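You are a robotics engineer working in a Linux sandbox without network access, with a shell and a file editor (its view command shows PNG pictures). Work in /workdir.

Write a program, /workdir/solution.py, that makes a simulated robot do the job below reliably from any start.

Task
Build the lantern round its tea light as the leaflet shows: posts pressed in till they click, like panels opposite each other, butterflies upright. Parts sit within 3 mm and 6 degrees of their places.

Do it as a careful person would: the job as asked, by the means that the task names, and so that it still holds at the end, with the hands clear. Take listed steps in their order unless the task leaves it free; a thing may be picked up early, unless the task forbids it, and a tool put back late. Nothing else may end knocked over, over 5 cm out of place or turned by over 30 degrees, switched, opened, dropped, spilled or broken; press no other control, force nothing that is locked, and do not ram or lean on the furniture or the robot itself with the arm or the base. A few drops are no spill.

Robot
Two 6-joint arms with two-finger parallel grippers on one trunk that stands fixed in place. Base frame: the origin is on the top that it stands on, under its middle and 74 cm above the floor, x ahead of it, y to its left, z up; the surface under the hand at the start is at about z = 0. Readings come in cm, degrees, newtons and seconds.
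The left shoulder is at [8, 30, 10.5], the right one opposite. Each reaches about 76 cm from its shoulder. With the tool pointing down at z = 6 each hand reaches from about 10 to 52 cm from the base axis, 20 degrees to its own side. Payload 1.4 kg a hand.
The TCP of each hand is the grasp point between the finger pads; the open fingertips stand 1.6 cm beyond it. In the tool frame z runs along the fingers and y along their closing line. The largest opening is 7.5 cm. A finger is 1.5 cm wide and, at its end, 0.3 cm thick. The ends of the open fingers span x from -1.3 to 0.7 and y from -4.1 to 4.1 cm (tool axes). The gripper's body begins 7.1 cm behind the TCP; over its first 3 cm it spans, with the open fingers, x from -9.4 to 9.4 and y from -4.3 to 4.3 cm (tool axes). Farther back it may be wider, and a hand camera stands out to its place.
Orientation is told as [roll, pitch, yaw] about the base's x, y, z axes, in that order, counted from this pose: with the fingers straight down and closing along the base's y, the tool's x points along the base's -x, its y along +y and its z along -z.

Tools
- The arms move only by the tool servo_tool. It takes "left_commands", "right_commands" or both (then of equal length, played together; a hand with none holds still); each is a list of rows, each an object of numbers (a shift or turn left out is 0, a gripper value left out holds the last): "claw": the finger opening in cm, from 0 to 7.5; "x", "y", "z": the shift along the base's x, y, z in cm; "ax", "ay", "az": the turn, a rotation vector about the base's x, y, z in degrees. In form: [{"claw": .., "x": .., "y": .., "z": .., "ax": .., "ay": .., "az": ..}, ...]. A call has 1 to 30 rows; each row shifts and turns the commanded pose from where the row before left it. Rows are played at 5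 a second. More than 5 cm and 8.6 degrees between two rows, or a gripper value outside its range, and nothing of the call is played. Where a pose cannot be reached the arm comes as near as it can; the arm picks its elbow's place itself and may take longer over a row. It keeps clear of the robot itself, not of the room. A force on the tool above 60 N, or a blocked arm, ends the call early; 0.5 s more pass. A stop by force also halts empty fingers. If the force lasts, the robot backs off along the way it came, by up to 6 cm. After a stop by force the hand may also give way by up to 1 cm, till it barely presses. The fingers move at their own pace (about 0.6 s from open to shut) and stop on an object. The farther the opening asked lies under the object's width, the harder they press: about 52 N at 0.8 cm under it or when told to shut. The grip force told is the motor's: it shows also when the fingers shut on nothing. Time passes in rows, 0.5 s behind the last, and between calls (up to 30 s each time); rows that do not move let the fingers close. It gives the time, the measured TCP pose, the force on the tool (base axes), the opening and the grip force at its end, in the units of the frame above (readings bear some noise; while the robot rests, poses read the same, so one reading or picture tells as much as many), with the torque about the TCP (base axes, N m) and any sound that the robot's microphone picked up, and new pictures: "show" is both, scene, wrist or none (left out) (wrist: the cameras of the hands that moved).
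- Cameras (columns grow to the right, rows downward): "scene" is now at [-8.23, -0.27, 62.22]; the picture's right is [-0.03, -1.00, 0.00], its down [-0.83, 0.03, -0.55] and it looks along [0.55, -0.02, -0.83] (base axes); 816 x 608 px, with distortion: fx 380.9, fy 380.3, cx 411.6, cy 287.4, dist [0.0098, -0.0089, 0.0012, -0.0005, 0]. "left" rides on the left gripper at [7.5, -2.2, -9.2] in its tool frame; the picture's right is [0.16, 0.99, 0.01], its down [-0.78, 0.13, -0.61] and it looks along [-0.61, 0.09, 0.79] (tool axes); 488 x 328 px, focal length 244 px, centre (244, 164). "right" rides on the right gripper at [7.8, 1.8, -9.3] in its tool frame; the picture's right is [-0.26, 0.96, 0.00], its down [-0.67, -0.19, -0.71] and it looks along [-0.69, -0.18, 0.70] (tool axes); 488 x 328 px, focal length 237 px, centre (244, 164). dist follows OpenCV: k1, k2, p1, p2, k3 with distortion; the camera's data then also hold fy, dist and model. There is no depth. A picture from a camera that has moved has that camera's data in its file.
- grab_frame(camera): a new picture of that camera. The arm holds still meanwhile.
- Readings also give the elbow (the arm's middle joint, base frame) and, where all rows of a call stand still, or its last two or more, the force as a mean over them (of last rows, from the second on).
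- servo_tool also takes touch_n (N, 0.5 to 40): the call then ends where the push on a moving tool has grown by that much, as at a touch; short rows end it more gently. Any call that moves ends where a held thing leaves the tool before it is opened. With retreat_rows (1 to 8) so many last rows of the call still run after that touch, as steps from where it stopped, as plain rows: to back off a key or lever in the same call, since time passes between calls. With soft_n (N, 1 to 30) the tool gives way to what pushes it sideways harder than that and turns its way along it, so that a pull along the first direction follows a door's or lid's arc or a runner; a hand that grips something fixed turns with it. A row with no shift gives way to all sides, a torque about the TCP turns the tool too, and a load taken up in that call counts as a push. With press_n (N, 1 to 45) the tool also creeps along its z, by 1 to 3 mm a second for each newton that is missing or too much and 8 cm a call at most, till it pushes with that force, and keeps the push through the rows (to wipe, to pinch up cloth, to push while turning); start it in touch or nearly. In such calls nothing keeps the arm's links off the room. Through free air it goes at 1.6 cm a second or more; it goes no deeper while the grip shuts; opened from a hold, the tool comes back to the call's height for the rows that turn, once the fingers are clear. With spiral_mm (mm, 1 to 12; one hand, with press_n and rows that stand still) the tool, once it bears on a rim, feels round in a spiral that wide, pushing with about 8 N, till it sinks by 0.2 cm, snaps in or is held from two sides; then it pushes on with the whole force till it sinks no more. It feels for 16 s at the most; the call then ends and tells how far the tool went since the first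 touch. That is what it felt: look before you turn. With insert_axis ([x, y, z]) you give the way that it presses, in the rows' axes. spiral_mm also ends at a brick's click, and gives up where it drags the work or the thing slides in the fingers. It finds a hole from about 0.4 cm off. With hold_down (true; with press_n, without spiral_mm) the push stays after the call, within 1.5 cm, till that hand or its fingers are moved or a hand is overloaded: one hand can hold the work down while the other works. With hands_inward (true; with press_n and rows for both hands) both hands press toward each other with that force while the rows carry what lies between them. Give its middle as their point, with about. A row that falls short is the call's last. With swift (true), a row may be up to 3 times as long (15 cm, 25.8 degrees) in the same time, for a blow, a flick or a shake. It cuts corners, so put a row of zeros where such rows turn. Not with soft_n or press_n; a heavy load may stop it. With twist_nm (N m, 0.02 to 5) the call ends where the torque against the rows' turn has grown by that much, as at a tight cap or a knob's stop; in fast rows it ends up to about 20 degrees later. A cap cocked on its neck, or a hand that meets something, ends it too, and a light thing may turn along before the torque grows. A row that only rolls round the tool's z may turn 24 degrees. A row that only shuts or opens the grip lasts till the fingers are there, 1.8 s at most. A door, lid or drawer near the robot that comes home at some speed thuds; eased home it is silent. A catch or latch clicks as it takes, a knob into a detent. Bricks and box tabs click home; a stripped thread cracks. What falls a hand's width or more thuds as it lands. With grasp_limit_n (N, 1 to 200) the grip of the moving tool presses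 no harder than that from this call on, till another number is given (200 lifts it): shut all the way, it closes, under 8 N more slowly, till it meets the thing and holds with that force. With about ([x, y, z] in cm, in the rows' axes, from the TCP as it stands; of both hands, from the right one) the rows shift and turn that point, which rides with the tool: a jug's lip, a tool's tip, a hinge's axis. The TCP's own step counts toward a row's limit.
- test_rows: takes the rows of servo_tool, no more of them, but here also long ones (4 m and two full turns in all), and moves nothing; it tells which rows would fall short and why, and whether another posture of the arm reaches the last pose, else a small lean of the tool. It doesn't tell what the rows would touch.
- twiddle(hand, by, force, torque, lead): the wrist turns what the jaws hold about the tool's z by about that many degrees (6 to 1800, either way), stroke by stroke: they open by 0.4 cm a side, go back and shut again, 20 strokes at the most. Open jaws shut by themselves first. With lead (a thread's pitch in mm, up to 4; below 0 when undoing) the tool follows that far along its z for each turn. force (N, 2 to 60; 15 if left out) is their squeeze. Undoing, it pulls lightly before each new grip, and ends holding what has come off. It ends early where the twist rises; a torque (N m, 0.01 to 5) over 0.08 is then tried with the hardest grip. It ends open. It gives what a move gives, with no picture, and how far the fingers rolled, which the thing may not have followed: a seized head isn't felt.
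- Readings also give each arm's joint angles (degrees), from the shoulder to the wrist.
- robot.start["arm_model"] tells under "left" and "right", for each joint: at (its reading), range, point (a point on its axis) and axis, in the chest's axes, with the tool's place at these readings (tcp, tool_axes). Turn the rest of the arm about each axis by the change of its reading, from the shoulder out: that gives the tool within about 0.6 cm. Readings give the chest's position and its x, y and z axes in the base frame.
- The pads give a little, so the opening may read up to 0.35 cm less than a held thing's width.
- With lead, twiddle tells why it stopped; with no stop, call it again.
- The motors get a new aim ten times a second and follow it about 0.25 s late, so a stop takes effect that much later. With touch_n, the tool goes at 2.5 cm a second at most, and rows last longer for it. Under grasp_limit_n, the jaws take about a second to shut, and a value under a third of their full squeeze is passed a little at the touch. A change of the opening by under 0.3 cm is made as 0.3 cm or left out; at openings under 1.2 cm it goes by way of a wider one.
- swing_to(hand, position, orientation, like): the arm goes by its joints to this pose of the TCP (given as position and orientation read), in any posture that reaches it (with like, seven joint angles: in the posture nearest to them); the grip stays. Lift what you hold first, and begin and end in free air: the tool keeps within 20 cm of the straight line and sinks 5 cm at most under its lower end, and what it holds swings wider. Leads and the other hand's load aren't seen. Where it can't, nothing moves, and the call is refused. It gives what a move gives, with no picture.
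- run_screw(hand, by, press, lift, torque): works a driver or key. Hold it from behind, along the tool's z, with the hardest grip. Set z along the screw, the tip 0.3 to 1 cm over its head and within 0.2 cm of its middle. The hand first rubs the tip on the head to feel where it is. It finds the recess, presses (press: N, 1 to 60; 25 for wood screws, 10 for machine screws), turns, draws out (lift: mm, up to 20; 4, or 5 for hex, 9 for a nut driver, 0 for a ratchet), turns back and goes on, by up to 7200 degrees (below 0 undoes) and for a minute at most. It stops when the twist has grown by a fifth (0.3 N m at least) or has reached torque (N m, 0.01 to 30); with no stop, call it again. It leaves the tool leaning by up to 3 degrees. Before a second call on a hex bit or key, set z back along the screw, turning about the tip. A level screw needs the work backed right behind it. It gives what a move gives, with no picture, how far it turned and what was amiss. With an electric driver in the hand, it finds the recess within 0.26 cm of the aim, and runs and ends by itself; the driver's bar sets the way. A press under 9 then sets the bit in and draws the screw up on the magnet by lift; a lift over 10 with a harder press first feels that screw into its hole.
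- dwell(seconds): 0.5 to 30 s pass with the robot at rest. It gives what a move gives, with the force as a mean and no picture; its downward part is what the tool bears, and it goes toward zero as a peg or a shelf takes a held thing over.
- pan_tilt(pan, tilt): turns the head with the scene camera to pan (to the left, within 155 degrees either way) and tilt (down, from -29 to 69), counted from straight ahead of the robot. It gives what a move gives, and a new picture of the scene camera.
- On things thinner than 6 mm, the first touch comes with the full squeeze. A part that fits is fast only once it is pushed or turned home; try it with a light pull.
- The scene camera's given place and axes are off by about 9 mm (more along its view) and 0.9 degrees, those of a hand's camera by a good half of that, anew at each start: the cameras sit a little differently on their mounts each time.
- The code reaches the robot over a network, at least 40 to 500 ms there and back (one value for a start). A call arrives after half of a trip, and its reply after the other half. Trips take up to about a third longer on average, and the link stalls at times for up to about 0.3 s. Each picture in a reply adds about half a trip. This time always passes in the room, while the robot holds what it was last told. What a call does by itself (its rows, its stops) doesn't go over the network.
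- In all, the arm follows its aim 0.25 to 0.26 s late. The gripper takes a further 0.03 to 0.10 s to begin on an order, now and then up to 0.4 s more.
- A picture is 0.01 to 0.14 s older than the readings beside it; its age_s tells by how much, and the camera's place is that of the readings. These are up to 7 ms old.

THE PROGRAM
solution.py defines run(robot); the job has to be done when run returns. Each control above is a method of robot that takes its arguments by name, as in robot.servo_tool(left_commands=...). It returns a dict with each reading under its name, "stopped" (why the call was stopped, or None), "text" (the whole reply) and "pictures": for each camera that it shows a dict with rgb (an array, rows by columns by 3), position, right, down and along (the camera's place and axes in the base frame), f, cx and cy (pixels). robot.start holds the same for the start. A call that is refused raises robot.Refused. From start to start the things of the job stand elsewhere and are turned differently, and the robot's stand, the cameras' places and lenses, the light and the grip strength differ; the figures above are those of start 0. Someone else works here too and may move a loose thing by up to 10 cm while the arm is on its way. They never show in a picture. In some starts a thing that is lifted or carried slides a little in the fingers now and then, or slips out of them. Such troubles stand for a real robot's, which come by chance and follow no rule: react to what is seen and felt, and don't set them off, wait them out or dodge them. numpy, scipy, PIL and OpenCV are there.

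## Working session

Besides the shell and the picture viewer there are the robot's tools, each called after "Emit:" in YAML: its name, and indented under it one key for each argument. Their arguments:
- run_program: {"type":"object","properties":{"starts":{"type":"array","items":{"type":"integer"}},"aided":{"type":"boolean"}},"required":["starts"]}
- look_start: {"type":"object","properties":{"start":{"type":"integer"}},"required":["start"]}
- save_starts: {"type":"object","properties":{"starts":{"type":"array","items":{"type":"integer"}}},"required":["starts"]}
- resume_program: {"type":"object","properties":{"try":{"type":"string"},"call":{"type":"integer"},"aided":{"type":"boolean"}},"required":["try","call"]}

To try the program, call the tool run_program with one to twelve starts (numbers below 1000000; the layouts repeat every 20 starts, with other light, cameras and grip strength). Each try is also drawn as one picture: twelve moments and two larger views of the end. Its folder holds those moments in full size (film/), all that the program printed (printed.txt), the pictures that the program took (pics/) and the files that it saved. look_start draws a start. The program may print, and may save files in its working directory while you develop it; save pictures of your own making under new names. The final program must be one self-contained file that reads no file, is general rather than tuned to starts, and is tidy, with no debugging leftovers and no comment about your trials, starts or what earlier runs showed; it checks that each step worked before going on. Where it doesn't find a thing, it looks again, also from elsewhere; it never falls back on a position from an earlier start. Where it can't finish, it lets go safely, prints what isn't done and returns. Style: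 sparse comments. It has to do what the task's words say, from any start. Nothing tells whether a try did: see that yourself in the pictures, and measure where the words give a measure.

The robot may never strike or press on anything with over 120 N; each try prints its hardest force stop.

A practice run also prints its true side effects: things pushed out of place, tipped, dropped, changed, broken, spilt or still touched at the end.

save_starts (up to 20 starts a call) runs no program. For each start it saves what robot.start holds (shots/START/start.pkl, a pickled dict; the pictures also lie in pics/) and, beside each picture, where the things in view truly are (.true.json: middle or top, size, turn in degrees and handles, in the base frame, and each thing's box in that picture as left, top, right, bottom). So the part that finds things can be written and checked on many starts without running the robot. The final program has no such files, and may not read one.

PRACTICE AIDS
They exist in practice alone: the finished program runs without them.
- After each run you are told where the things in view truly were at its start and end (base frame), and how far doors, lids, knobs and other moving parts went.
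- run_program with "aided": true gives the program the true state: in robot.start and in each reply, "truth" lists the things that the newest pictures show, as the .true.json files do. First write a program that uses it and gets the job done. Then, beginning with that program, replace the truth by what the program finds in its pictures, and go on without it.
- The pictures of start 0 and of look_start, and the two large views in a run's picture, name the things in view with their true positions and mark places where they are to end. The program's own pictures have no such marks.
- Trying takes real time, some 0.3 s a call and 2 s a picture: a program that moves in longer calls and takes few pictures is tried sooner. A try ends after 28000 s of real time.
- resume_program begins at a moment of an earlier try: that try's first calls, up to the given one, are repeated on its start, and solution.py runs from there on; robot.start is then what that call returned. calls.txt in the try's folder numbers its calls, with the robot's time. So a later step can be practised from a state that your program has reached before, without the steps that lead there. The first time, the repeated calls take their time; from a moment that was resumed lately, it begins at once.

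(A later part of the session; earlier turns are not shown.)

```bash
cd /workdir && cat src/things.py
```

```text
# ---------------------------------------------------------------- the things of the kit

BASE_TOP, SOCKET = 1.41, 3.64
POST_LENGTH, POST_HALF, PEG_LENGTH, PEG_HALF = 9.6, 0.648, 0.89, 0.36
POST_TOP = BASE_TOP + POST_LENGTH - PEG_LENGTH
PANEL_HALF = np.array([3.3, 0.1, 4.125])
EAVES, KNOB = 4.52, 0.95
PAD = np.array([-0.25, 0, 0.5])


def quartered(edges):
    return np.vstack([apply(upright([0, 0, 0], yaw), edges) for yaw in (0, 90, 180, 270)])


class Thing:
    """A rigid thing at pose T, k times its nominal size."""

    name, solids, turns, cell = "", (), (0,), 0.2
    spread = (0.5, 0.5, 0.002, 0.01, 0.01, 4)

    def __init__(self, T, k=1.0):
        self.T, self.k = T, k
        self.parts = []

    def edges(self, eye):
        """Pairs of a picture's feature and the edges that show in it, in the thing's frame."""
        return []

    def marks(self, eye):
        """Pairs of a feature and of points (brighter, darker) that tell the thing from afar."""
        marks = []
        for feature, edges in self.edges(eye):
            pairs = []
            for a, b, c in edges:
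                across = unit(c - a - unit(b - a) * ((c - a) @ unit(b - a))) * 1.6 * self.cell
                n = min(8, int(norm(b - a) / (5 * self.cell)) + 1)
                pairs += [[p + across, p - across] for p in np.linspace(a, b, 2 * n + 1)[1::2]]
            marks.append((feature, np.array(pairs)))
        return marks

    def boxes(self, margin=0.0, T=None):
        T = self.T if T is None else T
        return [(T @ shift(np.multiply(at, self.k)), np.multiply(half, self.k) + margin) for at, half in self.solids]

    def move(self, T):
        for part in self.parts:
            part.T = T @ inv(self.T) @ part.T
        self.T = T

    def scan(self, views, span, turns=None, count=1, T=None, tilts=((0, 0),)):
        """Slides and turns the thing about T; gives the best scores with their poses."""
        T, turns = self.T if T is None else T, self.turns if turns is None else turns
        n, planes = int(span / self.cell), {}
        poses = [pose(rot([*tilt, 0]) @ rot(Z * turn) @ T[:3, :3], T[:3, 3]) for turn in turns for tilt in tilts]
        marks = [[(view, feature, apply(P, pairs * self.k)) for view in views
                  for feature, pairs in self.marks(apply(inv(P), view.eye) / self.k)] for P in poses]
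        rim = 2 + int(max(np.abs(m[2] - T[:3, 3])[..., :2].max() for row in marks for m in row) / self.cell)
        ground = np.dstack([*np.mgrid[-n - rim:n + rim + 1, -n - rim:n + rim + 1], np.zeros((2 * (n + rim) + 1,) * 2)])

        def patch(view, feature, point):
            i, j, level = np.round((point - T[:3, 3]) / self.cell).astype(int)
            if (view, feature, level) not in planes:
                uv = view.project(T[:3, 3] + (ground + Z * level) * self.cell)
                clear = view.inside(uv) & (sample(view.hand, uv) < 0.5)
                planes[view, feature, level] = np.where(clear, sample(getattr(view, feature), uv), np.nan)
            return planes[view, feature, level][rim + i:rim + i + 2 * n + 1, rim + j:rim + j + 2 * n + 1]

        scores = np.zeros((len(poses), 2 * n + 1, 2 * n + 1), np.float32)
        for score, row in zip(scores, marks):
            for view, feature, pairs in row:
                for bright, dark in pairs:
                    d = np.nan_to_num(patch(view, feature, bright) - patch(view, feature, dark), copy=False)
                    score += d / (np.abs(d) + 20)
            score /= sum(len(m[2]) for m in row)
        best, found = scores.max(0), []
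        for _ in range(count):
            i, j = np.unravel_index(np.argmax(best), best.shape)
            found.append((best[i, j], shift(np.array([i - n, j - n, 0]) * self.cell) @ poses[scores[:, i, j].argmax()]))
            cv2.circle(best, (int(j), int(i)), 12, -1, -1)
        return found

    def fit(self, views, T=None, hiding=(), spread=None, reaches=(4, 3, 2, 1.5, 1.5), pivot=(0, 0, 0), scaling=1e-5):
        """Draws the thing's edges, begun at T, onto the pictures; the result holds the pose T and size k."""
        T, pivot = self.T if T is None else T, np.asarray(pivot, float)

        def place(x):
            return T @ shift(pivot) @ pose(rot(x[3:6]), x[:3]) @ shift(-pivot)

        sights = [Sight(view, lambda x, edges=edges: apply(place(x), edges * x[6]), getattr(view, feature),
                        lambda x: [*hiding, *self.boxes(-0.08, place(x))] + [
                            box for part in self.parts for box in part.boxes(-0.03, place(x) @ inv(self.T) @ part.T)])
                  for view in views for feature, edges in self.edges(apply(inv(T), view.eye) / self.k)]
        fit = Fit(sights, np.r_[np.zeros(6), self.k], [*(self.spread if spread is None else spread), scaling], reaches)
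        fit.T, fit.k = place(fit.x), fit.x[6]
        return fit


class Leaflet(Thing):
    name, turns, cell = "leaflet", range(-40, 41, 2), 0.5
    LEAN = pose(rot(Y * 29.5), [0, 0, 0])

    def edges(self, eye):
        edges = apply(self.LEAN, outline([[0, 20.2, 14], [0, 20.2, 0], [0, 0, 0], [0, -20.2, 0], [0, -20.2, 14]])[:4])
        return [("blue", edges), ("grey", edges)]

    def boxes(self, margin=0.0, T=None):
        return [((self.T if T is None else T) @ self.LEAN @ shift([5, 0, 15]), np.array([5, 22, 15]) + margin)]


class Lantern(Thing):
    name, turns = "base", range(-44, 46, 4)
    solids = [([0, 0, BASE_TOP / 2], [5, 5, BASE_TOP / 2])]

    def edges(self, eye):
        posts = [inv(self.T) @ part.T for part in self.parts if isinstance(part, Post)]
        edges = [outline(CORNERS * 5 + Z * BASE_TOP)]
        edges += [outline(CORNERS * 0.39 + corner * SOCKET + Z * BASE_TOP, -1) for corner in CORNERS
                  if all(corner @ T[:3, 3] < SOCKET for T in posts)]
        return [("pale", np.vstack(edges))] + [("blue", apply(pose(T[:3, :3], T[:3, 3] / self.k), Post.TOP))
                                               for T in posts]


class Rack(Thing):
    name, turns, cell = "rack", range(0, 360, 4), 0.3
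    solids = [([0, 0, 0.6], [6.72, 8.44, 0.6]), ([-2.32, 0, 1.7], [3.9, 6.7, 0.5])]
    ROWS = (-6.05, -2.02, 2.02, 6.05)

    def edges(self, eye):
        return [("wood", silhouette(eye, shift(self.solids[0][0]), self.solids[0][1]))]

    def rows(self, kind):
        if not self.parts:
            return self.ROWS
        return [(inv(self.T) @ part.T)[1, 3] / self.k for part in self.parts if isinstance(part, kind)]

    def marks(self, eye):
        dyed = [[[x, y, 8.8], [4.56, y + x / 4, 1.2]] for y in self.rows(Panel) for x in (-5.1, -3.2, -1.4, 0.5)]
        tops = [[[4.56, y, 9.96], [4.56 + x, y, 9.96]] for y in self.rows(Post) for x in (-1.2, 1.2)]
        return super().marks(eye) + [(name, np.array(pairs)) for name, pairs in (("dyed", dyed), ("blue", tops)) if pairs]

    def stock(self, view):
        """Notes its posts and panels; the two most teal of these are the butterfly panels."""
        slots = [self.T @ shift(np.array([-2.32, y, 9.3]) * self.k) for y in self.ROWS]
        band = np.linspace([-2.4, 0, -0.8], [2.4, 0, -0.8], 15)
        slots.sort(key=lambda T: np.median(sample(view.tint[..., 0], view.project(apply(T, band)))))
        self.parts = [Panel(T, self.k, colour) for T, colour in zip(slots, ("purple", "purple", "teal", "teal"))]
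        self.parts += [Post(self.T @ shift(np.array([4.56, y, 9.96]) * self.k), self.k) for y in self.ROWS]


class Part(Thing):
    """A thing to be built in; T is at the middle of its top.

    It meets its seat's mouth at rise above the seat, is dipped in by dip, and is in once it has sunk by bite.
    """

    height = width = opening = rise = dip = bite = 0.0
    squeeze, lift, likeness, glides = 200, 2.5, (0, 90, 180, 270), (0,)
    tilts, reaches = ((0, 0),), (4, 3, 2, 1.5, 1.5)
    leeway = (0.04, 0.04, 0.1, 0.4, 0.4, 0.4)
    slides, play = (0.04, 0.04, 0.2, 0.4, 2, 0.5), (0.2, 0.2, 0.2, 0.01, 0.01, 3)
    cue, windows, doubt = np.zeros(3), (), 0.025

    @property
    def foot(self):
        return shift(-Z * self.height * self.k)

    def outline(self):
        return np.vstack([apply(T, box_points(half, 1.6)) for T, half in self.boxes(T=np.eye(4))])

    def held(self):
        """The model by which the hand's camera sees it between the fingers."""
        return self

    def pad(self, view, T):
        return apply(inv(T) @ view.tool, PAD)

    def swung(self, view):
        pad = self.pad(view, self.T)
        return [self.T @ shift(pad) @ pose(rot(Y * angle), 0) @ shift(-pad) for angle in range(-15, 16)]

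    def slipped(self, view):
        return [T @ shift([slant * slide, 0, slide]) for T in self.swung(view)
                for slide in np.arange(-2.1, 0.5, 0.15) for slant in (-0.25, 0, 0.25)]

    def settle(self, view, T, hiding):
        return self.fit([view], T, hiding, self.slides, pivot=self.pad(view, T))

    def in_hand(self, view, hiding):
        """Fits it as it hangs between the pads, where it may have slid or swung from T."""
        sights = [Sight(view, lambda T, edges=edges: apply(T, edges * self.k), blur(getattr(view, feature), 1.2))
                  for feature, edges in self.edges(apply(inv(self.T), view.eye) / self.k)]
        for sight in sights:
            sight.lay(self.T)
        starts = sorted(self.slipped(view), key=lambda T: -sum(sight.support(T).sum() for sight in sights))
        kept = self.settle(view, self.T, hiding)
        moved = max((self.settle(view, T, hiding) for T in starts[:3]), key=lambda fit: fit.share)
        return moved if moved.share > kept.share + self.doubt else kept

    def spot(self, view, span, hiding):
        """Finds the part near where it is thought to be; tells whether it did."""
        start = upright(self.T[:3, 3], heading(self.T))
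        score, T = self.scan([view], span, T=start, tilts=self.tilts)[0]
        fit = max((self.fit([view], T, hiding, reaches=self.reaches) for T in (T, self.T)), key=lambda f: f.share)
        trace("spot", self.name, score, fit.share, fit.count, gap(fit.T, self.T))
        if fit.share < 0.6 or fit.count < 15:
            return False
        self.T = min((fit.T @ upright([0, 0, 0], yaw) for yaw in self.likeness), key=lambda T: norm(gap(T, self.T)))
        return True

    def confirm(self, view, hiding):
        """Tells whether the part still stands where it was seen, and refines that."""
        return self.spot(view, 1.3, hiding)


def pinch(at, lean, pad=PAD):
    return tool_pose(at, 0, lean) @ shift(np.negative(pad))


class Post(Part):
    name, turns, cell = "post", range(0, 90, 9), 0.07
    solids = [([0, 0, -POST_LENGTH / 2], [POST_HALF, POST_HALF, POST_LENGTH / 2])]
    height, width, opening, rise, dip, bite, lift = POST_LENGTH, 1.28, 2.8, PEG_LENGTH, 0.45, 0.25, 3.0
    spread, reaches = (0.3, 0.3, 0.002, 0.01, 0.01, 6), (2.5, 2, 1.5, 1.5)
    leeway, play, cue = (0.035, 0.035, 0.1, 0.6, 0.6, 0.8), (0.2, 0.2, 0.05, 0.01, 0.01, 3), -Z * 11
    TOP = quartered([[[0.64, 0.27, 0], [0.64, 0.64, 0], [0.3, 0.3, 0]], [[0.27, 0.64, 0], [0.64, 0.64, 0], [0.3, 0.3, 0]],
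                     [[0.3, 0.27, 0], [0.64, 0.27, 0], [0.6, 0.6, 0]], [[0.27, 0.3, 0], [0.27, 0.64, 0], [0.6, 0.6, 0]],
                     [[0.3, -0.27, 0], [0.3, 0.27, 0], [0, 0, 0]]])

    def edges(self, eye):
        return [("blue", self.TOP)]

    def confirm(self, view, hiding):
        flanks = Flanks(self.T, self.k).fit([view], None, hiding, reaches=(1.5,))
        trace("flanks", flanks.share, flanks.count)
        return super().confirm(view, hiding) or flanks.share > 0.6

    def held(self):
        return HeldPost(self.T, self.k)

    def grips(self):
        return [(abs(lean - 15) / 15 + (3 - depth) / 1.5, pinch(-Z * depth, lean))
                for lean in (5, 15, 22, 30, 38) for depth in (3, 2.2)]


class Flanks(Post):
    spread = (0.03, 0.03, 0.002, 0.3, 0.3, 0.5)

    def edges(self, eye):
        edges = silhouette(eye, shift(-Z * 3.5), [POST_HALF, POST_HALF, 3.5])
        return [("colour", edges[edges[:, 0, 2] != edges[:, 1, 2]])]


class HeldPost(Post):
    solids, slides, doubt = (), (0.05, 0.04, 0.02, 0.4, 0.5, 0.5), 0.2

    def edges(self, eye):
        o, p, end, neck = POST_HALF, PEG_HALF, -POST_LENGTH, PEG_LENGTH - POST_LENGTH
        back = -X if abs(eye[1]) > 1.5 * o else Z
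        lines = [([o, o, neck] + 1.3 * back, [o, o, neck], Y), ([o, o, neck], [o, p + 0.1, neck], -Z),
                 ([p, p, end] + 0.4 * back, [p, p, end], Y), ([p, p, end], [p, -p, end], -Z),
                 ([p, -p, end], [p, -p, end + 0.4], -Y), ([o, -0.26, neck], [o, -o, neck], -Z),
                 ([o, -o, neck], [o, -o, neck + 1.5], -Y)]
        return [("pale", np.array([[a, b, a + 0.1 * out] for a, b, out in lines]) * [*np.sign(eye[:2]), 1])]

    def slide(self, view):
        """How far it has slid up from T, told by where the dark line of its groove ends."""
        near = np.sign(apply(inv(self.T), view.eye))
        z = np.arange(self.pad(view, self.T)[2] - 1.5, 2, 0.02)
        lines = [[POST_HALF * near[0], y * near[1], 0] for y in (-0.42, 0.02, 0.42)] + z[:, None, None] * Z
        light = sample(view.light, view.project(apply(self.T, lines * self.k)))
        groove = light[:, ::2].min(1) - light[:, 1]
        return z[np.argmax(np.cumsum(np.clip(groove, 0, 0.1) - 0.05))] * self.k + 0.06

    def slipped(self, view):
        return self.swung(view)


class Panel(Part):
    turns, cell, likeness, glides = range(-8, 9, 2), 0.1, (0, 180), (0, 0.7, 1.4, 2.1, 2.8, 3.5)
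    solids = [(-Z * PANEL_HALF, PANEL_HALF)]
    height, width, opening, rise, dip, bite = 2 * PANEL_HALF[2], 0.2, 1.6, POST_TOP - BASE_TOP, 0.7, 0.5
    spread, play = (0.3, 0.3, 0.002, 3, 0.01, 3), (0.04, 0.2, 0.3, 1, 0.3, 2)
    cue = np.array([-3.6, 0, -8.9])

    def __init__(self, T, k, colour):
        super().__init__(T, k)
        self.colour, self.name = colour, colour + " panel"

    def edges(self, eye):
        return [(self.colour, silhouette(eye, shift(-Z * PANEL_HALF), PANEL_HALF))]

    def grips(self):
        return [(abs(lean - 10) / 15 + abs(depth - 3.2) / 2 + abs(along) / 3, pinch([along, 0, -depth], lean))
                for lean in (-32, -22, -10, 2, 10, 16, 22, 29, 36, 44, 52) for depth in (2.2, 3.2, 4.4)
                for along in (-2.2, -1.2, 0)]


class TeaLight(Part):
    name, likeness, likely, windows = "tea light", range(0, 360, 6), 0.55, (0.5,)
    solids = [([0, 0, -0.75], [1.5, 1.5, 0.75])]
    height, width, opening, rise, dip, bite, squeeze = 1.5, 3.6, 5.2, 0.5, 0.4, 0.22, 8
    spread, leeway = (0.5, 0.5, 0.6, 0.01, 0.01, 0.01), (0.05, 0.05, 0.12, 1, 1, 5)
    slides = (0.1, 0.04, 0.1, 0.4, 2, 0.01)

    def edges(self, eye):
        return [("blue", outline(circle(1.79, 0, 20)))]

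    def marks(self, eye):
        rim = super().marks(eye)[0][1]
        return [("blue", rim), ("grey", rim), ("pale", rim * [[0.4], [1.05]])]

    def held(self):
        return ShadedTeaLight(self.T, self.k)

    def grips(self):
        return [(abs(lean - 3) / 8, pinch(-Z * 0.9 * self.k, lean, (0, 0, 1.6)))
                for lean in (-37, -31, -24, -16, -7, 3, 12, 22, 30, 35, 39, 42)]


class ShadedTeaLight(TeaLight):
    def edges(self, eye):
        return [("colour", outline(circle(1.79, 0, 20)))]


class Roof(Part):
    name, turns, likely, windows = "roof", range(0, 90, 6), 0.42, (0.15, 0.85)
    solids = [([0, 0, -4.93], [4.71, 4.71, 0.42]), ([0, 0, -4], [3.1, 3.1, 0.55]), ([0, 0, -2.9], [1.44, 1.44, 0.53]),
              ([0, 0, -1.1], [0.95, 0.95, 1.1])]
    height, width, opening, rise, dip, bite = 5.36, 1.85, 3.8, 0.74, 0.55, 0.33
    spread, reaches = (0.5, 0.5, 0.7, 4, 4, 4), (7, 5, 4, 3, 2, 1.5)
    tilts = [(a, b) for a in range(-10, 11, 5) for b in range(-10, 11, 5) if a * a + b * b < 150]
    leeway, slides, play = (0.04, 0.04, 0.12, 0.5, 0.5, 0.5), (0.2, 0.1, 0.2, 2, 3, 2), spread
    SLOPE = unit([3.265, 0, -2.15])
    DOTS = np.array([[2.59, y, 1.396 - EAVES] for y in (-1.15, 0, 1.15)])

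    def edges(self, eye):
        eaves, top, ring = CORNERS * 4.71 - Z * EAVES, CORNERS * 1.445 + Z * (2.15 - EAVES), circle(0.25, 0, 8)
        dots = np.vstack([outline(dot + ring[:, :1] * self.SLOPE + ring[:, 1:2] * Y, -1) for dot in self.DOTS])
        frame = np.vstack([outline(eaves), outline(top), np.stack([eaves, top, 0 * top], 1)])
        return [("colour", frame), ("pale", quartered(dots))]

    def marks(self, eye):
        side = unit(np.cross(eye, Z))
        disc = circle(1, 0, 12)[:, :2] @ [side, unit(np.cross(eye, side))]
        knob = np.stack([0.45 * disc, 1.45 * disc], 1) - Z * KNOB
        eaves = quartered([[[4.1, y, 0.4 - EAVES], [5.5, y, -EAVES]] for y in (-3.3, -1.1, 1.1, 3.3)])
        marks = [("teal", knob), ("pale", knob[:, ::-1]), ("grey", eaves)]
        dots = quartered([[dot + 0.65 * s * self.SLOPE, dot] for dot in self.DOTS for s in (1, -1)])
        return marks + [("pale", dots)] * int(norm(eye) < 45)

    def grips(self):
        return [(abs(lean - 10) / 10, pinch(-Z * KNOB * self.k, lean, (-0.25, 0, 0.7))) for lean in (-8, 2, 10, 18, 27, 36)]
```

```bash
cd /workdir && cat src/arm.py; cat src/dev.py; cat build.sh ed.py
```

```text
# ---------------------------------------------------------------- moving an arm


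class Failed(Exception):
    """A step that did not work."""


def box_points(half, step):
    axes = [np.linspace(-h, h, int(np.ceil(2 * h / step)) + 1) for h in half]
    return np.stack(np.meshgrid(*axes), -1).reshape(-1, 3)


def hand_points(opening):
    points = []
    for z in (1.6, 1.0, 0.4, -0.3, -1.1, -2, -3, -4.2, -5.6):
        back = -0.45 - 0.87 * (1.6 - z)
        thick = np.interp(z, [-5, -1.24, 1.6], [2.3, 0.73, 0.28])
        points += [[x, s * (opening / 2 + y), z] for x in np.linspace(back, 0.55, 2 + int(-back))
                   for y in (0, thick) for s in (1, -1)]
    return np.vstack([points, box_points([9.4, 4.3, 0], 1.5) - Z * 7.1,
                      box_points([10.2, 5, 1.2], 3.5) + [0.8, 0, -11.3]])


def clearance(points, boxes):
    least = np.full(len(points), 99.0)
    for T, half in boxes:
        d = np.abs(apply(inv(T), points)) - half
        least = np.minimum(least, norm(np.maximum(d, 0)) + np.minimum(d.max(1), 0))
    return least


class Arm:
    """Drives one arm by its joints, allowing for their friction."""

    DRAG = np.array([0.35, 0.75, 0.9, 0.7, 0.7, 0.7])
    BREAKAWAY = np.array([1.2, 1.7, 1.9, 1.2, 1.0, 1.3])
    YIELD = np.array([0.45, 0.8, 0.8, 0.45, 0.45, 0.45])
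    STIFFNESS = np.array([80.0, 80, 80, 10, 10, 10])
    SUBSETS = (np.arange(1, 64)[:, None] >> np.arange(6)) % 2 > 0

    def __init__(self, robot, hand, mat):
        self.robot, self.hand, self.side, self.mat = robot, hand, SIDE[hand], mat
        read = read_pose(robot.start, hand)
        self.lens = View(robot.grab_frame(camera=hand)["pictures"][hand])
        self.model = Calibration(self.side, inv(read) @ self.lens.told)
        self.q = self.aim = inverse(self.side, read)
        self.lead = np.outer([-1, 1], self.DRAG)
        self.breakaway = np.outer([1, 1], self.BREAKAWAY)
        self.claw, self.load, self.adrift = 7.5, np.zeros((0, 3)), True
        self.heard = ""
        self.note(robot.start)

    @property
    def tool(self):
        return self.model.tool(self.q)

    @property
    def parking(self):
        return self.model.stand @ tool_pose([26, 44 * self.side, 17], 30 * self.side, 12)

    @property
    def clicked(self):
        return "snap" in self.heard or "click" in self.heard

    @property
    def slack(self):
        """The command that leaves every joint where it is."""
        return self.q + self.lead.mean(0)

    def rates(self, point):
        """How a point of the tool moves and turns with each joint."""
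        return (carry(self.tool[:3, :3] @ point) @ np.kron(np.eye(2), self.model.stand[:3, :3])
                @ jacobian(self.side, self.q + self.model.x[:6]))

    def frames(self, points, margin):
        """Whether points given in the tool's frame fall within the hand camera's picture."""
        self.lens.T = self.model.mount
        return self.lens.inside(self.lens.project(points), margin).all()

    def note(self, reply, way=()):
        q = inverse(self.side, read_pose(reply, self.hand))
        q = np.delete(reply[self.hand + "_joint angles"], 2) if q is None else q
        for step in np.diff([self.q, *way[:-1], q], axis=0):
            self.model.moved(step)
        self.q, self.reply = q, reply
        self.opening = reply[self.hand + "_opening"]
        self.force = np.array(reply.get(self.hand + "_mean force", reply[self.hand + "_force"]))
        self.heard += reply["text"].lower()

    def play(self, aims, way=(), **options):
        """Plays joint commands, a row each (more where one is too long); tells whether all ran."""
        rows, steps = [], []
        for a, b in zip([self.aim, *aims], aims):
            g = gap(forward(self.side, b), forward(self.side, a))
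            n = int(max(norm(g[:3]) / 4.5, norm(g[3:]) / 8)) + 1
            between = np.linspace(a, b, n + 1)
            for p, q in zip(between, between[1:]):
                g = gap(forward(self.side, q), forward(self.side, p))
                rows.append(dict(zip(("x", "y", "z", "ax", "ay", "az", "claw"), map(float, [*g, self.claw]))))
                steps.append(q)
        for k in range(0, len(rows), 30):
            reply = self.robot.servo_tool(**{self.hand + "_commands": rows[k:k + 30]}, **options)
            if reply["stopped"] or "out of reach" in reply["text"]:
                trace("STOP", reply["text"])
                self.note(reply)
                self.aim, self.adrift = self.slack, True
                return False
            self.aim = steps[k:k + 30][-1]
        self.note(reply, way)
        return True

    def follow(self, way, **options):
        """Goes through the joint angles, each joint's command leading by what its friction takes."""
        way = np.array(way)
        speed = np.diff([self.q, *way], axis=0)
        sense = np.clip(speed / 0.05, -1, 1) * (np.ptp([self.q, *way], axis=0) > 0.25)
        aims = way + self.lead.mean(0) + sense * np.diff(self.lead, axis=0)[0] / 2
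        if not self.play([*aims, aims[-1]], way, **options):
            return False
        last = speed[-4:]
        for j in np.nonzero((np.abs(last.sum(0)) > 1.5) & (np.abs(sense[-4:].mean(0)) > 0.99))[0]:
            k = int(last[-1, j] > 0)
            self.lead[k, j] += 0.3 * np.clip(self.aim[j] - self.q[j] - self.lead[k, j], -0.5, 0.5)
        return True

    def anchor(self):
        """Makes the robot's own command known again; for free air only."""
        T = forward(self.side, self.aim)
        angles = Rotation.from_matrix(T[:3, :3] @ DOWN).as_euler("xyz", degrees=True)
        self.note(self.robot.swing_to(hand=self.hand, position=T[:3, 3].tolist(), orientation=angles.tolist(),
                                      like=np.insert(self.aim, 2, 0).tolist()))
        self.adrift = False

    def room(self, q, boxes, opening=None, laden=True):
        """The least distance between the boxes and the arm with its load."""
        places, _, T = chain(self.side, q + self.model.x[:6])
        opening = max(self.opening, self.claw) if opening is None else opening
        hand = np.vstack([hand_points(opening)] + [self.load] * laden)
        points = apply(T, hand)
        limbs = np.vstack([np.linspace(places[2], places[3], 7), places[4], apply(T, [-4.4, 0, -12.5])])
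        far = clearance(apply(self.model.stand, np.vstack([points, limbs])), boxes)
        far[len(points):] -= 4.5
        trunk = np.vstack([np.linspace(places[1], places[2], 12)[:-2], places[0] - Z * 3, places[0] - Z * 8])
        body, camera = points[hand[:, 0] < 1.5], apply(T, self.model.told_mount[:3, 3] + [0.3, 0, -2.8])
        return min(far.min(), norm(body[:, None] - trunk).min() - 5.7, norm(camera - trunk).min() - 6.9)

    def boxes(self, parked=False):
        q = self.model.joints(self.parking) if parked else self.q
        places, turns, T = chain(self.side, q + self.model.x[:6])
        boxes = [(T @ shift([0.5, 0, -10]), [10, 4.5, 3]), (T @ shift([-4.4, 0, -15]), [3.5, 3.5, 5]),
                 (T @ shift([-3, 0, -3.5]), [3.6, 2 + self.opening / 2, 3.6]), (shift(places[0] - Z * 3), [4.3, 4.3, 7.5])]
        for a, b in zip(places[1:4], places[2:5]):
            axes = np.array([unit(b - a), turns[1], np.cross(unit(b - a), turns[1])]).T
            boxes.append((pose(axes, (a + b) / 2), [norm(b - a) / 2 + 3, 4, 5]))
        return [(self.model.stand @ T, np.array(half)) for T, half in boxes]

    def spaced(self, stops):
        way = []
        for a, b in zip(stops, stops[1:]):
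            g = np.abs(jacobian(self.side, (a + b) / 2) @ (b - a))
            n = int(max(norm(g[:3]) / 2.0, norm(g[3:]) / 6, np.abs(b - a).max() / 6)) + 1
            way += list(np.linspace(a, b, n + 1)[1:])
        return way

    def route(self, goal, boxes):
        """The shortest of some raised and drawn-in ways that keeps clear of the boxes."""
        ends = [self.room(q, boxes) for q in (self.q, goal)]
        tips = [forward(self.side, q)[:3, 3] for q in (self.q, goal)]
        lifts = [[0, -up - back, 1.2 * back, min(up, 18) * bool(len(self.load)) - 0.3 * back, 0, 0]
                 for up in (0, 6, 13, 22, 34) for back in (0, 12, 25, -15)]
        first, last = (np.minimum(q + np.array(lifts), np.maximum(q, HIGH - 2.5)) for q in (self.q, goal))
        ways = [[self.q, a, b, goal] for a in first for b in last]
        best = (-99.0, None)
        for stops in sorted(ways, key=lambda w: np.abs(np.diff(w, axis=0))[:, 1:3].sum() + norm(w[1] - w[0])
                            + norm(w[3] - w[2])):
            if min(map(joint_room, stops[1:3])) < min(2, joint_room(self.q), joint_room(goal)):
                continue
            way, worst = self.spaced([q for q, p in zip(stops, [None] + stops) if p is None or norm(q - p) > 0]), 0.0
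            for q in way:
                tip = forward(self.side, q)[:3, 3]
                need = min(2.0, *(end - 0.3 + 0.1 * norm(tip - p) for end, p in zip(ends, tips)))
                worst = min(worst, self.room(q, boxes) - need)
                if worst < best[0]:
                    break
            if worst >= 0:
                return way
            best = max(best, (worst, way), key=lambda b: b[0])
        if best[0] < -1.0:
            raise Failed(f"the {self.hand} arm has no clear way")
        return best[1]

    def reach(self, T):
        q = None if T is None else self.model.joints(T)
        if joint_room(q) < 0.5:
            raise Failed(f"a pose is out of the {self.hand} arm's reach")
        return q

    def travel(self, T, boxes):
        if self.adrift:
            self.anchor()
        goal = self.reach(T)
        way = [self.q] + self.route(goal, boxes)
        easing = [goal + (way[-2] - goal) * share for share in (0.45, 0.15, 0)]
        if not self.follow(way[1:-1] + easing):
            raise Failed(f"the {self.hand} arm was stopped on its way")

    def line(self, T, step=0.6, **options):
        start = self.tool
        g = gap(T, start)
        n = int(max(norm(g[:3]) / step, norm(g[3:]) / 3)) + 2
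        drift = self.q - self.reach(start) if joint_room(self.q) > 1 else 0
        return self.follow([self.reach(nudge(start, g * k / n)) + drift for k in range(1, n + 1)], **options)

    def tap(self, dq):
        """Moves joints by a fraction of a degree, with a brief push that just breaks them loose."""
        before, rest, at = self.q, self.slack, ((dq > 0).astype(int), np.arange(6))
        dq = np.clip(dq, -0.8, 0.8)
        push = np.sign(dq) * self.breakaway[at] + dq / self.YIELD
        self.play([rest, rest + push, rest + dq, rest + dq])
        went = (self.q - before) * np.sign(dq)
        short = np.where(went < 0.025, np.abs(dq) + 0.08, np.abs(dq) - went) * (dq != 0)
        self.breakaway[at] = np.clip(self.breakaway[at] + 0.5 * short / self.YIELD, 0.4, 3.0)

    def trim(self, T, point, leeway, taps=14):
        """Taps till the tool's point is as at T, within the leeway (3 shifts, 3 turns); tells if it is."""
        for k in range(taps + 1):
            miss = gap(T @ shift(point), self.tool @ shift(point)) / leeway
            if np.abs(miss).max() < 1 or k == taps:
                return np.abs(miss).max() < 1
            J = self.rates(point) / np.array(leeway)[:, None]
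            plans = [np.linalg.solve((J * s).T @ (J * s) + 0.3 * np.eye(6), (J * s).T @ miss) for s in self.SUBSETS]
            self.tap(min(plans, key=lambda dq: np.sum((miss - J @ dq) ** 2) + np.sum(
                (J * (0.08 * self.YIELD * (dq != 0) + 0.15 * np.abs(dq))) ** 2)))

    def nod(self, angles):
        """Moves the shoulder alone, so that friction holds the other joints exactly where they are."""
        rest = self.slack
        return self.play([rest + np.eye(6)[1] * angle for angle in angles])

    def bear(self, q, point, force):
        """Aims so far beyond q that the tool's point pushes straight down with that force."""
        torque = -np.degrees(self.rates(point)[2]) / 100 * force
        aim = q + self.lead.mean(0) + np.degrees(torque / self.STIFFNESS)
        aim = np.clip(aim, LOW + 0.3, HIGH - 0.3)
        done = self.play([*np.linspace(self.aim, aim, 4)[1:], aim, aim])
        trace_push(self, force)
        return done

    def relax(self):
        self.play(list(np.linspace(self.aim, self.slack, 4)[1:]))

    def grip(self, opening, force=200):
        self.claw = opening
        self.play([self.slack] * 7, grasp_limit_n=force)

    def look(self, landmark=None):
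        self.play([self.slack], show="wrist")
        view = View(self.reply["pictures"][self.hand])
        if self.model.fixes < 4 and not len(self.load):
            self.model.see_fingers(view, self.opening)
        view.T, view.tool = self.model.mount, np.eye(4)
        view.hand = hand_mask(view, self.opening)
        self.model.place(view, self.q, self.mat, landmark)
        trace_view(self, view)
        return view




import pickle,time,traceback
np.set_printoptions(linewidth=250,suppress=True,precision=2)
LOG=[];OUT=[None];PUSH=[];JOB=[None]
def trace(*a):
    if OUT[0]: print(*[round(float(x),2) if isinstance(x,(float,np.floating)) else x for x in a],file=OUT[0],flush=True)
_vi=View.__init__
def _init(self,p): _vi(self,p);self.pic=p
View.__init__=_init
_bi=Bench.__init__
def _binit(self,r): JOB[0]=self;_bi(self,r)
Bench.__init__=_binit
def trace_view(arm,v):
    j=JOB[0];th=[(type(t).__name__,t.name,t.T.copy(),t.k,w.name) for w in j.things for t in (w,*w.parts)]
    o=dict(pic=v.pic,T=v.T,things=th,hold=getattr(j,'hold',None),located=v.located)
    if arm: o.update(hand=arm.hand,mount=arm.model.mount,open=arm.opening,q=arm.q,truth=arm.reply.get('truth'))
    LOG.append(o);trace('view',len(LOG)-1,arm.hand if arm else 'scene',v.located,arm.reply['t'] if arm else '')
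def trace_push(arm,f):
    PUSH.append((arm.side,arm.aim,arm.q,arm.force,arm.reply[arm.hand+'_moment'],f))
    trace('push',f,arm.force,arm.tool[:3,3],[l for l in arm.reply['text'].split('\n') if l.startswith('heard')])
_run=run
def run(robot):
    OUT[0]=open('out.txt','w');t=time.process_time()
    try: _run(robot)
    except Exception: trace(traceback.format_exc());print(traceback.format_exc()[-150:])
    finally: trace('cpu',time.process_time()-t);pickle.dump(LOG,open('log.pkl','wb'));pickle.dump(PUSH,open('push.pkl','wb'))
#!/bin/bash
cd /workdir
cat src/{kin,view,calib,fit,things,arm,job}.py > /tmp/all.py
if [ "$1" = final ]; then grep -vE '^\s*trace(_[a-z]+)?\(' /tmp/all.py > solution.py; else cat /tmp/all.py src/dev.py ${1:+src/$1.py} > solution.py; fi
python3 -c "import solution" && wc -l solution.py
def sub(path,*pairs):
    path='/workdir/src/'+path+'.py';s=open(path).read()
    for a,b in pairs:
        assert s.count(a)==1,(path,a,s.count(a))
        s=s.replace(a,b)
    open(path,'w').write(s)

def swap(path,a,b,new):
    path='/workdir/src/'+path+'.py';s=open(path).read()
    i=s.index(a);j=s.index(b,i) if b else len(s)
    open(path,'w').write(s[:i]+new+s[j:])
```

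```bash
cd /workdir && cat src/kin.py src/view.py src/fit.py
```

```text
from itertools import product

import cv2
import numpy as np
from scipy.spatial.transform import Rotation

# ---------------------------------------------------------------- geometry

X, Y, Z = np.eye(3)
DOWN = np.diag([-1.0, 1.0, -1.0])
SIDE = {"left": 1, "right": -1}
LOW = np.array([-148.0, -88, 2, -88, 2, -118])
HIGH = np.array([173.0, 118, 175, 88, 178, 118])
LINKS = np.array([[2, 0, 0], [0, 0, 26.4], [-6, 0, 24.5], [0, 0, 7.4], [0, 0, 0], [4.4, 0, 16.63]])


def norm(v):
    return np.linalg.norm(v, axis=-1)


def unit(v):
    v = np.asarray(v, float)
    return v / np.maximum(norm(v), 1e-12)[..., None]


def wrap(a, period=360.0):
    return (a + period / 2) % period - period / 2


def rot(v):
    return cv2.Rodrigues(np.radians(np.asarray(v, float)))[0]


def rotvec(R):
    return Rotation.from_matrix(R).as_rotvec(degrees=True)


def pose(R, p):
    T = np.eye(4)
    T[:3, :3], T[:3, 3] = R, p
    return T


def shift(p):
    return pose(np.eye(3), p)


def upright(p, yaw):
    return pose(rot(Z * yaw), p)


def inv(T):
    return pose(T[:3, :3].T, -T[:3, :3].T @ T[:3, 3])


def apply(T, points):
    return np.asarray(points, float) @ T[:3, :3].T + T[:3, 3]


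def nudge(T, d):
    return pose(rot(d[3:6]) @ T[:3, :3], T[:3, 3] + d[:3])


def gap(A, B):
    """The shift and turn that nudge B to A."""
    return np.r_[A[:3, 3] - B[:3, 3], rotvec(A[:3, :3] @ B[:3, :3].T)]


def heading(T):
    return np.degrees(np.arctan2(T[1, 0], T[0, 0]))


def tool_pose(p, yaw=0.0, lean=0.0, roll=0.0):
    return pose(rot(Z * yaw) @ rot(-Y * lean) @ rot(X * roll) @ DOWN, p)


def chain(side, q):
    """Joint places, joint axes and the tool's pose."""
    axes = (-side * Z, Y, Y, Y, -side * X, -side * Z)
    R, p = np.eye(3), np.array([6.0, 30.0 * side, 10.5])
    places, turns = [], []
    for axis, angle, link in zip(axes, q - np.array([0, 0, 0, 0, 90, 0]), LINKS):
        places.append(p)
        turns.append(R @ axis)
        R = R @ rot(axis * angle)
        p = p + R @ link
    return np.array(places), np.array(turns), pose(R, p)


def forward(side, q):
    return chain(side, q)[2]


def jacobian(side, q):
    places, turns, T = chain(side, q)
    return np.vstack([np.radians(np.cross(turns, T[:3, 3] - places)).T, turns.T])


def inverse(side, T):
    """Joint angles with the elbow up, or None beyond the arm's length."""
    w = apply(T, -LINKS[5]) - [6.0, 30.0 * side, 10.5]
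    swing = np.degrees(np.arctan2(w[1], w[0]))
    R = rot(-Z * swing) @ T[:3, :3]
    pitch = np.degrees(np.arctan2(R[0, 2], R[2, 2])) % 360
    R = rot(-Y * pitch) @ R
    tilt = np.degrees(np.arctan2(-R[1, 2], R[2, 2]))
    roll = np.degrees(np.arctan2(-R[0, 1], R[0, 0]))
    out = np.hypot(w[0], w[1]) - 2 - 7.4 * np.sin(np.radians(pitch))
    up = w[2] - 7.4 * np.cos(np.radians(pitch))
    upper, fore = norm(LINKS[1]), norm(LINKS[2])
    c = (out ** 2 + up ** 2 - upper ** 2 - fore ** 2) / (2 * upper * fore)
    if abs(c) > 0.985:
        return None
    bend = np.arccos(c)
    shoulder = np.degrees(np.arctan2(out, up) - np.arctan2(fore * np.sin(bend), upper + fore * c))
    elbow = np.degrees(bend + np.arctan2(6, 24.5))
    return np.array([-side * swing, shoulder, elbow, pitch - shoulder - elbow, 90 - side * tilt, -side * roll])


def joint_room(q):
    return -99.0 if q is None else float(np.minimum(q - LOW, HIGH - q).min())


# ---------------------------------------------------------------- pictures


def blur(image, sigma):
    return cv2.GaussianBlur(image, (0, 0), sigma)


def grow(mask, pixels):
    kernel = cv2.getStructuringElement(cv2.MORPH_ELLIPSE, (2 * abs(pixels) + 1,) * 2)
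    return (cv2.dilate if pixels > 0 else cv2.erode)(mask.astype(np.uint8), kernel) > 0


def sample(image, uv):
    flat = np.nan_to_num(uv.reshape(-1, 2)).astype(np.float32)
    n = len(flat)
    flat = np.vstack([flat, np.zeros((-n % 256 + 256, 2), np.float32)]).reshape(-1, 256, 2)
    out = cv2.remap(image, flat, None, cv2.INTER_LINEAR, borderMode=cv2.BORDER_REPLICATE)
    return out.reshape((-1,) + image.shape[2:])[:n].reshape(uv.shape[:-1] + image.shape[2:])


class View:
    """A picture with its camera's pose T (axes: right, down, along)."""

    def __init__(self, picture):
        self.rgb = np.ascontiguousarray(picture["rgb"])
        self.h, self.w = self.rgb.shape[:2]
        self.f = picture["f"]
        self.K = np.array([[self.f, 0, picture["cx"] - 0.5],
                           [0, picture.get("fy", self.f), picture["cy"] - 0.5], [0, 0, 1]])
        self.dist = np.array(picture.get("dist", np.zeros(5)), float)
        u, _, vt = np.linalg.svd(np.array([picture[k] for k in ("right", "down", "along")]).T)
        self.told = pose(u @ vt, picture["position"])
        self.T = self.tool = self.told
        self.located = True
        self.log = np.log(self.rgb.astype(np.float32) + 10)
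        soft = blur(self.log, 0.8)
        self.colour = blur(self.rgb.astype(np.float32), 0.6)
        self.pale = self.colour @ np.float32([0.55, 0, 0.45])
        self.blue = self.colour @ np.float32([0, 0, 1])
        self.wood = self.colour @ np.float32([1, -0.3, -0.7])
        self.teal = self.colour @ np.float32([-1.3, 0.5, 0.5])
        self.purple = self.colour @ np.float32([0.35, -1.15, 0.65])
        self.dyed = np.maximum(self.teal, self.purple)
        self.hand = np.zeros((self.h, self.w), np.float32)
        self.light = soft.mean(2)
        self.tint = np.dstack([soft[..., 1] - soft[..., 0], soft[..., 1] - soft[..., 2]])
        self.grey = -100 * norm(self.tint)

    @property
    def eye(self):
        return self.T[:3, 3]

    def project(self, points):
        c = (points - self.eye) @ self.T[:3, :3]
        xy = c[..., :2] / np.maximum(c[..., 2:], 0.1)
        if self.dist.any():
            k1, k2, p1, p2, k3 = self.dist
            x, y = np.clip(xy[..., 0], -2, 2), np.clip(xy[..., 1], -2, 2)
            r = np.minimum(x * x + y * y, 3)
            xy = xy * (1 + r * (k1 + r * (k2 + r * k3)))[..., None] + np.stack(
                [2 * p1 * x * y + p2 * (r + 2 * x * x), p1 * (r + 2 * y * y) + 2 * p2 * x * y], -1)
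        return xy * self.K[[0, 1], [0, 1]] + self.K[:2, 2]

    def bearings(self, uv):
        uv = np.asarray(uv, float)
        xy = cv2.undistortPoints(uv.reshape(-1, 1, 2), self.K, self.dist).reshape(uv.shape)
        return unit(np.concatenate([xy, np.ones_like(xy[..., :1])], -1))

    def on_level(self, uv, z):
        d = self.bearings(uv) @ self.T[:3, :3].T
        return self.eye + d * (z - self.eye[2]) / np.minimum(d[..., 2:], -1e-3)

    def inside(self, uv, margin=2):
        return ((uv >= margin) & (uv <= np.array([self.w, self.h]) - 1 - margin)).all(-1)

    def shows(self, points):
        uv = self.project(points)
        clear = (sample(self.hand, uv) < 0.5) | (apply(inv(self.tool), points)[..., 0] > 0.6)
        return clear & self.inside(uv, 3) & ((points - self.eye) @ self.T[:3, 2] > 1)


def commonest(tints):
    counts, ea, eb = np.histogram2d(*tints.T, bins=100, range=[[-1.5, 1.5]] * 2)
    i, j = np.unravel_index(np.argmax(blur(counts, 1.0)), counts.shape)
    return np.array([ea[i], eb[j]]) + 0.015


PITCH = 2.0


class Grid:
    """The lines of the cutting mat in one picture; they tell where its camera truly is."""

    def __init__(self, view):
        self.view = view
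        self.rays = self.normals = np.zeros((0, 3))
        view.mat = np.zeros((view.h, view.w), bool)
        tint = blur(view.tint, 1.2)
        v, u = np.mgrid[0:view.h:4, 0:view.w:4]
        ground = view.on_level(np.dstack([u, v]), 0.0)
        green = (norm(ground - [25, 0, 0]) < 32) & (tint[v, u, 0] > 0.08) & (tint[v, u, 0] < 0.95)
        green &= view.light[v, u] > np.log(62)
        if green.sum() < 100:
            return
        view.mat_tint = commonest(tint[v, u][green])
        view.mat = norm(tint - view.mat_tint) < 0.09 + 0.1 * view.mat_tint[0]
        g = blur(view.log.mean(2), 0.9)
        gx, gy, xx, yy, xy = (cv2.Sobel(g, cv2.CV_32F, *o) / s for o, s in
                              (((1, 0), 8), ((0, 1), 8), ((2, 0), 4), ((0, 2), 4), ((1, 1), 4)))
        angle = 0.5 * np.arctan2(-2 * blur(xy, 1.5), blur(yy - xx, 1.5))
        nx, ny = np.cos(angle), np.sin(angle)
        curve = -(xx * nx * nx + 2 * xy * nx * ny + yy * ny * ny)
        step = (gx * nx + gy * ny) / np.maximum(curve, 1e-6)
        ridge = grow(view.mat, -2) & (curve > 0.003) & (curve < 0.09) & (np.abs(step) < 0.55)
        ridge[:2], ridge[-2:], ridge[:, :2], ridge[:, -2:] = False, False, False, False
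        if ridge.sum() < 150:
            return
        strength = np.hypot(2 * blur(xy, 1.5), blur(yy - xx, 1.5)) * curve
        v, u = np.nonzero(ridge & (strength > np.percentile(strength[ridge], 35)))
        n = np.stack([nx[v, u], ny[v, u]], 1)
        uv = np.stack([u, v], 1) + n * step[v, u, None]
        self.rays = view.bearings(uv)
        self.normals = unit(np.cross(self.rays, view.bearings(uv + n[:, ::-1] * [1, -1])))

    def level(self, R):
        """Turns the camera's axes R (in the mat's frame) till the lines run along x and y."""
        for width in (0.15, 0.12, 0.1, 0.08, 0.06, 0.05, 0.05, 0.05):
            n = self.normals @ R.T
            along = np.eye(3)[np.argmin(np.abs(n[:, :2]), 1)]
            r = (n * along).sum(1)
            w = np.exp(-0.5 * (r / width) ** 2) * (self.rays @ R[2] < -0.4)
            J = np.cross(n, along)
            R = rot(np.degrees(np.linalg.solve((J.T * w) @ J + np.eye(3), -1.5 * (J.T * w) @ r))) @ R
        return R

    def crossings(self, T):
        d = self.rays @ T[:3, :3].T
        keep = d[:, 2] < -0.35
        d, n = d[keep], self.normals[keep] @ T[:3, :3].T
        axis = np.argmax(np.abs(n[:, :2]), 1)
        keep = np.abs(n[:, :2]).min(1) < 0.25 * np.abs(n[:, :2]).max(1)
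        d, axis = d[keep], axis[keep]
        far = -T[2, 3] / d[:, 2]
        return d, axis, far, T[axis, 3] + far * d[np.arange(len(d)), axis]

    def lock(self, T, stretch, turns=(0.0,)):
        """The height, heading and phase near T at which the lines fall in step."""
        best = (-1.0, T)
        scales = np.exp(np.arange(-stretch, stretch, 0.006))
        for turn in turns:
            R = rot(Z * turn) @ T[:3, :3]
            d, axis, _, u = self.crossings(pose(R, [0, 0, T[2, 3]]))
            every = max(1, len(u) // 2000)
            d, axis, u = d[::every], axis[::every], u[::every]
            waves = np.exp(2j * np.pi / PITCH * np.outer(scales, u)) * d[:, 2] ** 2
            sums = np.stack([waves[:, axis == k].sum(1) for k in (0, 1)], 1)
            k = np.argmax(np.abs(sums).sum(1))
            if np.abs(sums[k]).sum() > best[0]:
                xy = T[:2, 3] + wrap(-np.angle(sums[k]) * PITCH / (2 * np.pi) - T[:2, 3], PITCH)
                best = (np.abs(sums[k]).sum(), pose(R, np.r_[xy, T[2, 3] * scales[k]]))
        return best[1]

    def refine(self, T):
        """The pose that puts the lines on the lattice, its information and the share that fits."""
        for width in (2.5, 2.0, 1.5, 1.2, 1.0, 0.8, 0.6, 0.5, 0.5):
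            d, axis, far, u = self.crossings(T)
            m = np.eye(3)[axis]
            m[:, 2] = -d[np.arange(len(d)), axis] / d[:, 2]
            pixels = self.view.f / (far * norm(m))
            r = wrap(u, PITCH) * pixels
            J = np.hstack([m, np.radians(far[:, None] * np.cross(d, m))]) * pixels[:, None]
            w = np.exp(-0.5 * (r / np.minimum(width, 0.17 * PITCH * pixels)) ** 2) * (PITCH * pixels > 5)
            H = (J.T * w) @ J
            T = nudge(T, np.linalg.solve(H + np.eye(6), -(J.T * w) @ r))
        wide = PITCH * pixels > 5
        hits = (np.abs(r) < 0.6) - 1.2 / (PITCH * pixels)
        share = min(hits[wide & (axis == k)].sum() / ((wide & (axis == k)).sum() + 60) for k in (0, 1))
        return T, H, share

    def locate(self, T):
        """The camera's pose in the mat's frame, begun from T, with its information; or None."""
        if len(self.rays) < 100:
            return None
        found = self.refine(self.lock(T, 0.04))
        if found[2] < 0.6:
            levelled = pose(self.level(T[:3, :3]), T[:3, 3])
            other = self.refine(self.lock(levelled, 0.16, (-1.2, -0.6, 0, 0.6, 1.2)))
            found = max(found, self.refine(other[0]), key=lambda f: f[2])
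        found[0][:2, 3] = T[:2, 3] + wrap(found[0][:2, 3] - T[:2, 3], PITCH)
        return found if found[2] > 0.35 else None

    def heading(self):
        n = self.normals @ self.view.T[:3, :3].T
        return np.degrees(np.angle(np.exp(4j * np.arctan2(n[:, 1], n[:, 0])).sum())) / 4


# ---------------------------------------------------------------- fitting edge models

CORNERS = np.array([[1.0, 1, 0], [-1, 1, 0], [-1, -1, 0], [1, -1, 0]])


def outline(points, sign=1):
    """Edges round a face, each as: one end, the other end, a point on its brighter side."""
    a = np.asarray(points, float)
    b = np.roll(a, -1, 0)
    return np.stack([a, b, (a + b) / 2 + sign * 0.1 * unit(a.mean(0) - (a + b) / 2)], 1)


def circle(radius, z, count=16):
    a = np.arange(count) * 2 * np.pi / count
    return np.stack([radius * np.cos(a), radius * np.sin(a), np.full(count, z)], 1)


def behind(eye, points, boxes):
    """Which points a box (its pose, its half sizes) hides from the eye."""
    hidden = np.zeros(len(points), bool)
    for T, half in boxes:
        e, p = apply(inv(T), eye), apply(inv(T), points)
        d = np.where(np.abs(p - e) < 1e-9, 1e-9, p - e)
        a, b = (-np.asarray(half) - e) / d, (np.asarray(half) - e) / d
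        enter, leave = np.minimum(a, b).max(1), np.maximum(a, b).min(1)
        hidden |= (enter < leave) & (enter < 0.998) & (leave > 0)
    return hidden


class Sight:
    """The edges of a model (a function of its parameters) as one view should show them."""

    def __init__(self, view, edges, image, boxes=None, contrast=6.0):
        self.view, self.edges, self.image = view, edges, image
        self.boxes, self.contrast = boxes, contrast

    def points(self, x):
        edges = self.edges(x)[self.edge]
        return edges[:, 0] + self.along[:, None] * (edges[:, 1] - edges[:, 0])

    def lay(self, x):
        view = self.view
        ends = view.project(self.edges(x))
        counts = np.clip(np.round(norm(ends[:, 1] - ends[:, 0]) / 2.0 - 0.5), 1, 40).astype(int)
        self.edge = np.repeat(np.arange(len(ends)), counts)
        self.along = np.concatenate([(np.arange(n) + 1) / (n + 1) for n in counts])
        normal = unit(ends[:, 1] - ends[:, 0])[:, ::-1] * [1, -1]
        normal *= np.where(((ends[:, 2] - ends[:, 0]) * normal).sum(1) < 0, -1, 1)[:, None]
        points = self.points(x)
        uv = view.project(points)
        keep = view.shows(points)
        if self.boxes:
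            keep &= ~behind(view.eye, points, self.boxes(x))
        self.edge, self.along, self.uv = self.edge[keep], self.along[keep], uv[keep]
        self.normal = normal[self.edge]

    def slopes(self, uv, normal):
        d = sample(self.image, uv + 0.7 * normal) - sample(self.image, uv - 0.7 * normal)
        return d if self.image.ndim == 2 else norm(d)

    def support(self, x):
        s = self.slopes(self.view.project(self.points(x)), self.normal)
        return s / (np.abs(s) + 2 * self.contrast)

    def match(self, x, reach):
        self.lay(x)
        steps = np.arange(-np.ceil(2 * reach) - 1, np.ceil(2 * reach) + 2) / 2
        normal = self.normal[:, None]
        s = self.slopes(self.uv[:, None] + steps[:, None] * normal, normal)
        before, here, after = s[:, :-2], s[:, 1:-1], s[:, 2:]
        peaks = (here >= before) & (here > after) & (here > self.contrast)
        score = peaks * np.sqrt(np.abs(here)) * np.exp(-0.5 * (steps[1:-1] / reach) ** 2)
        at = np.arange(len(s)), np.argmax(score, 1)
        fine = 0.25 * (after - before)[at] / np.maximum((2 * here - before - after)[at], 1e-6)
        self.found = self.uv + (steps[1:-1][at[1]] + np.clip(fine, -0.5, 0.5))[:, None] * self.normal
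        self.weight = peaks[at] * np.abs(here[at]) / (np.abs(here[at]) + self.contrast)

    def misses(self, x):
        return ((self.view.project(self.points(x)) - self.found) * self.normal).sum(1)


class Fit:
    """Draws a model's edges onto those in the pictures; x is held to its start by the given spread."""

    def __init__(self, sights, x, spread, reaches=(5, 3, 2, 1.5), prior=None):
        x = np.array(x, float)
        prior = x.copy() if prior is None else np.asarray(prior, float)
        n = len(x)
        hold = np.r_[spread, [0.4] * len(sights)] ** -2.0
        bleed = np.zeros(len(sights))
        for reach in reaches:
            rows, misses = [], []
            for k, s in enumerate(sights):
                s.match(x, reach)
                r = s.misses(x)
                J = np.zeros((len(r), len(hold)))
                for i in range(n):
                    J[:, i] = (s.misses(x + 1e-3 * np.eye(n)[i]) - r) / 1e-3
                J[:, n + k] = s.image.ndim == 2
                rows.append(J)
                misses.append(r)
            J, r0 = np.vstack(rows), np.concatenate(misses)
            weight = np.concatenate([s.weight for s in sights])
            step = np.r_[np.zeros(n), bleed]
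            for width in (0.8, 0.6, 0.45, 0.35):
                r = r0 + J @ step
                w = 3 * weight / (1 + (r / (width * reach)) ** 2) ** 2
                H = (J.T * w) @ J + np.diag(hold)
                step -= np.linalg.solve(H, (J.T * w) @ r + hold * (step + np.r_[x - prior, 0 * bleed]))
            x, bleed = x + step[:n], step[n:]
        good = (weight > 0) & (np.abs(r0 + J @ step) < 0.8)
        for s, part in zip(sights, np.split(good, np.cumsum([len(m) for m in misses]))):
            s.good = part
        self.x, self.cover = x, np.linalg.inv(H)[:n, :n]
        self.count, self.share = int(good.sum()), good.sum() / (len(good) + 3)


def silhouette(eye, T, half):
    """The edges that bound a box as the eye sees it, each with the box's middle as third point."""
    e, edges = apply(inv(T), eye), []
    for a, b, c in ((0, 1, 2), (1, 2, 0), (2, 0, 1)):
        for sb, sc in CORNERS[:, :2]:
            if (sb * e[b] > half[b]) != (sc * e[c] > half[c]):
                p = np.zeros((3, 3))
                p[:2, a], p[:2, b], p[:2, c] = (half[a], -half[a]), sb * half[b], sc * half[c]
                edges.append(p)
    return apply(T, np.array(edges))
```

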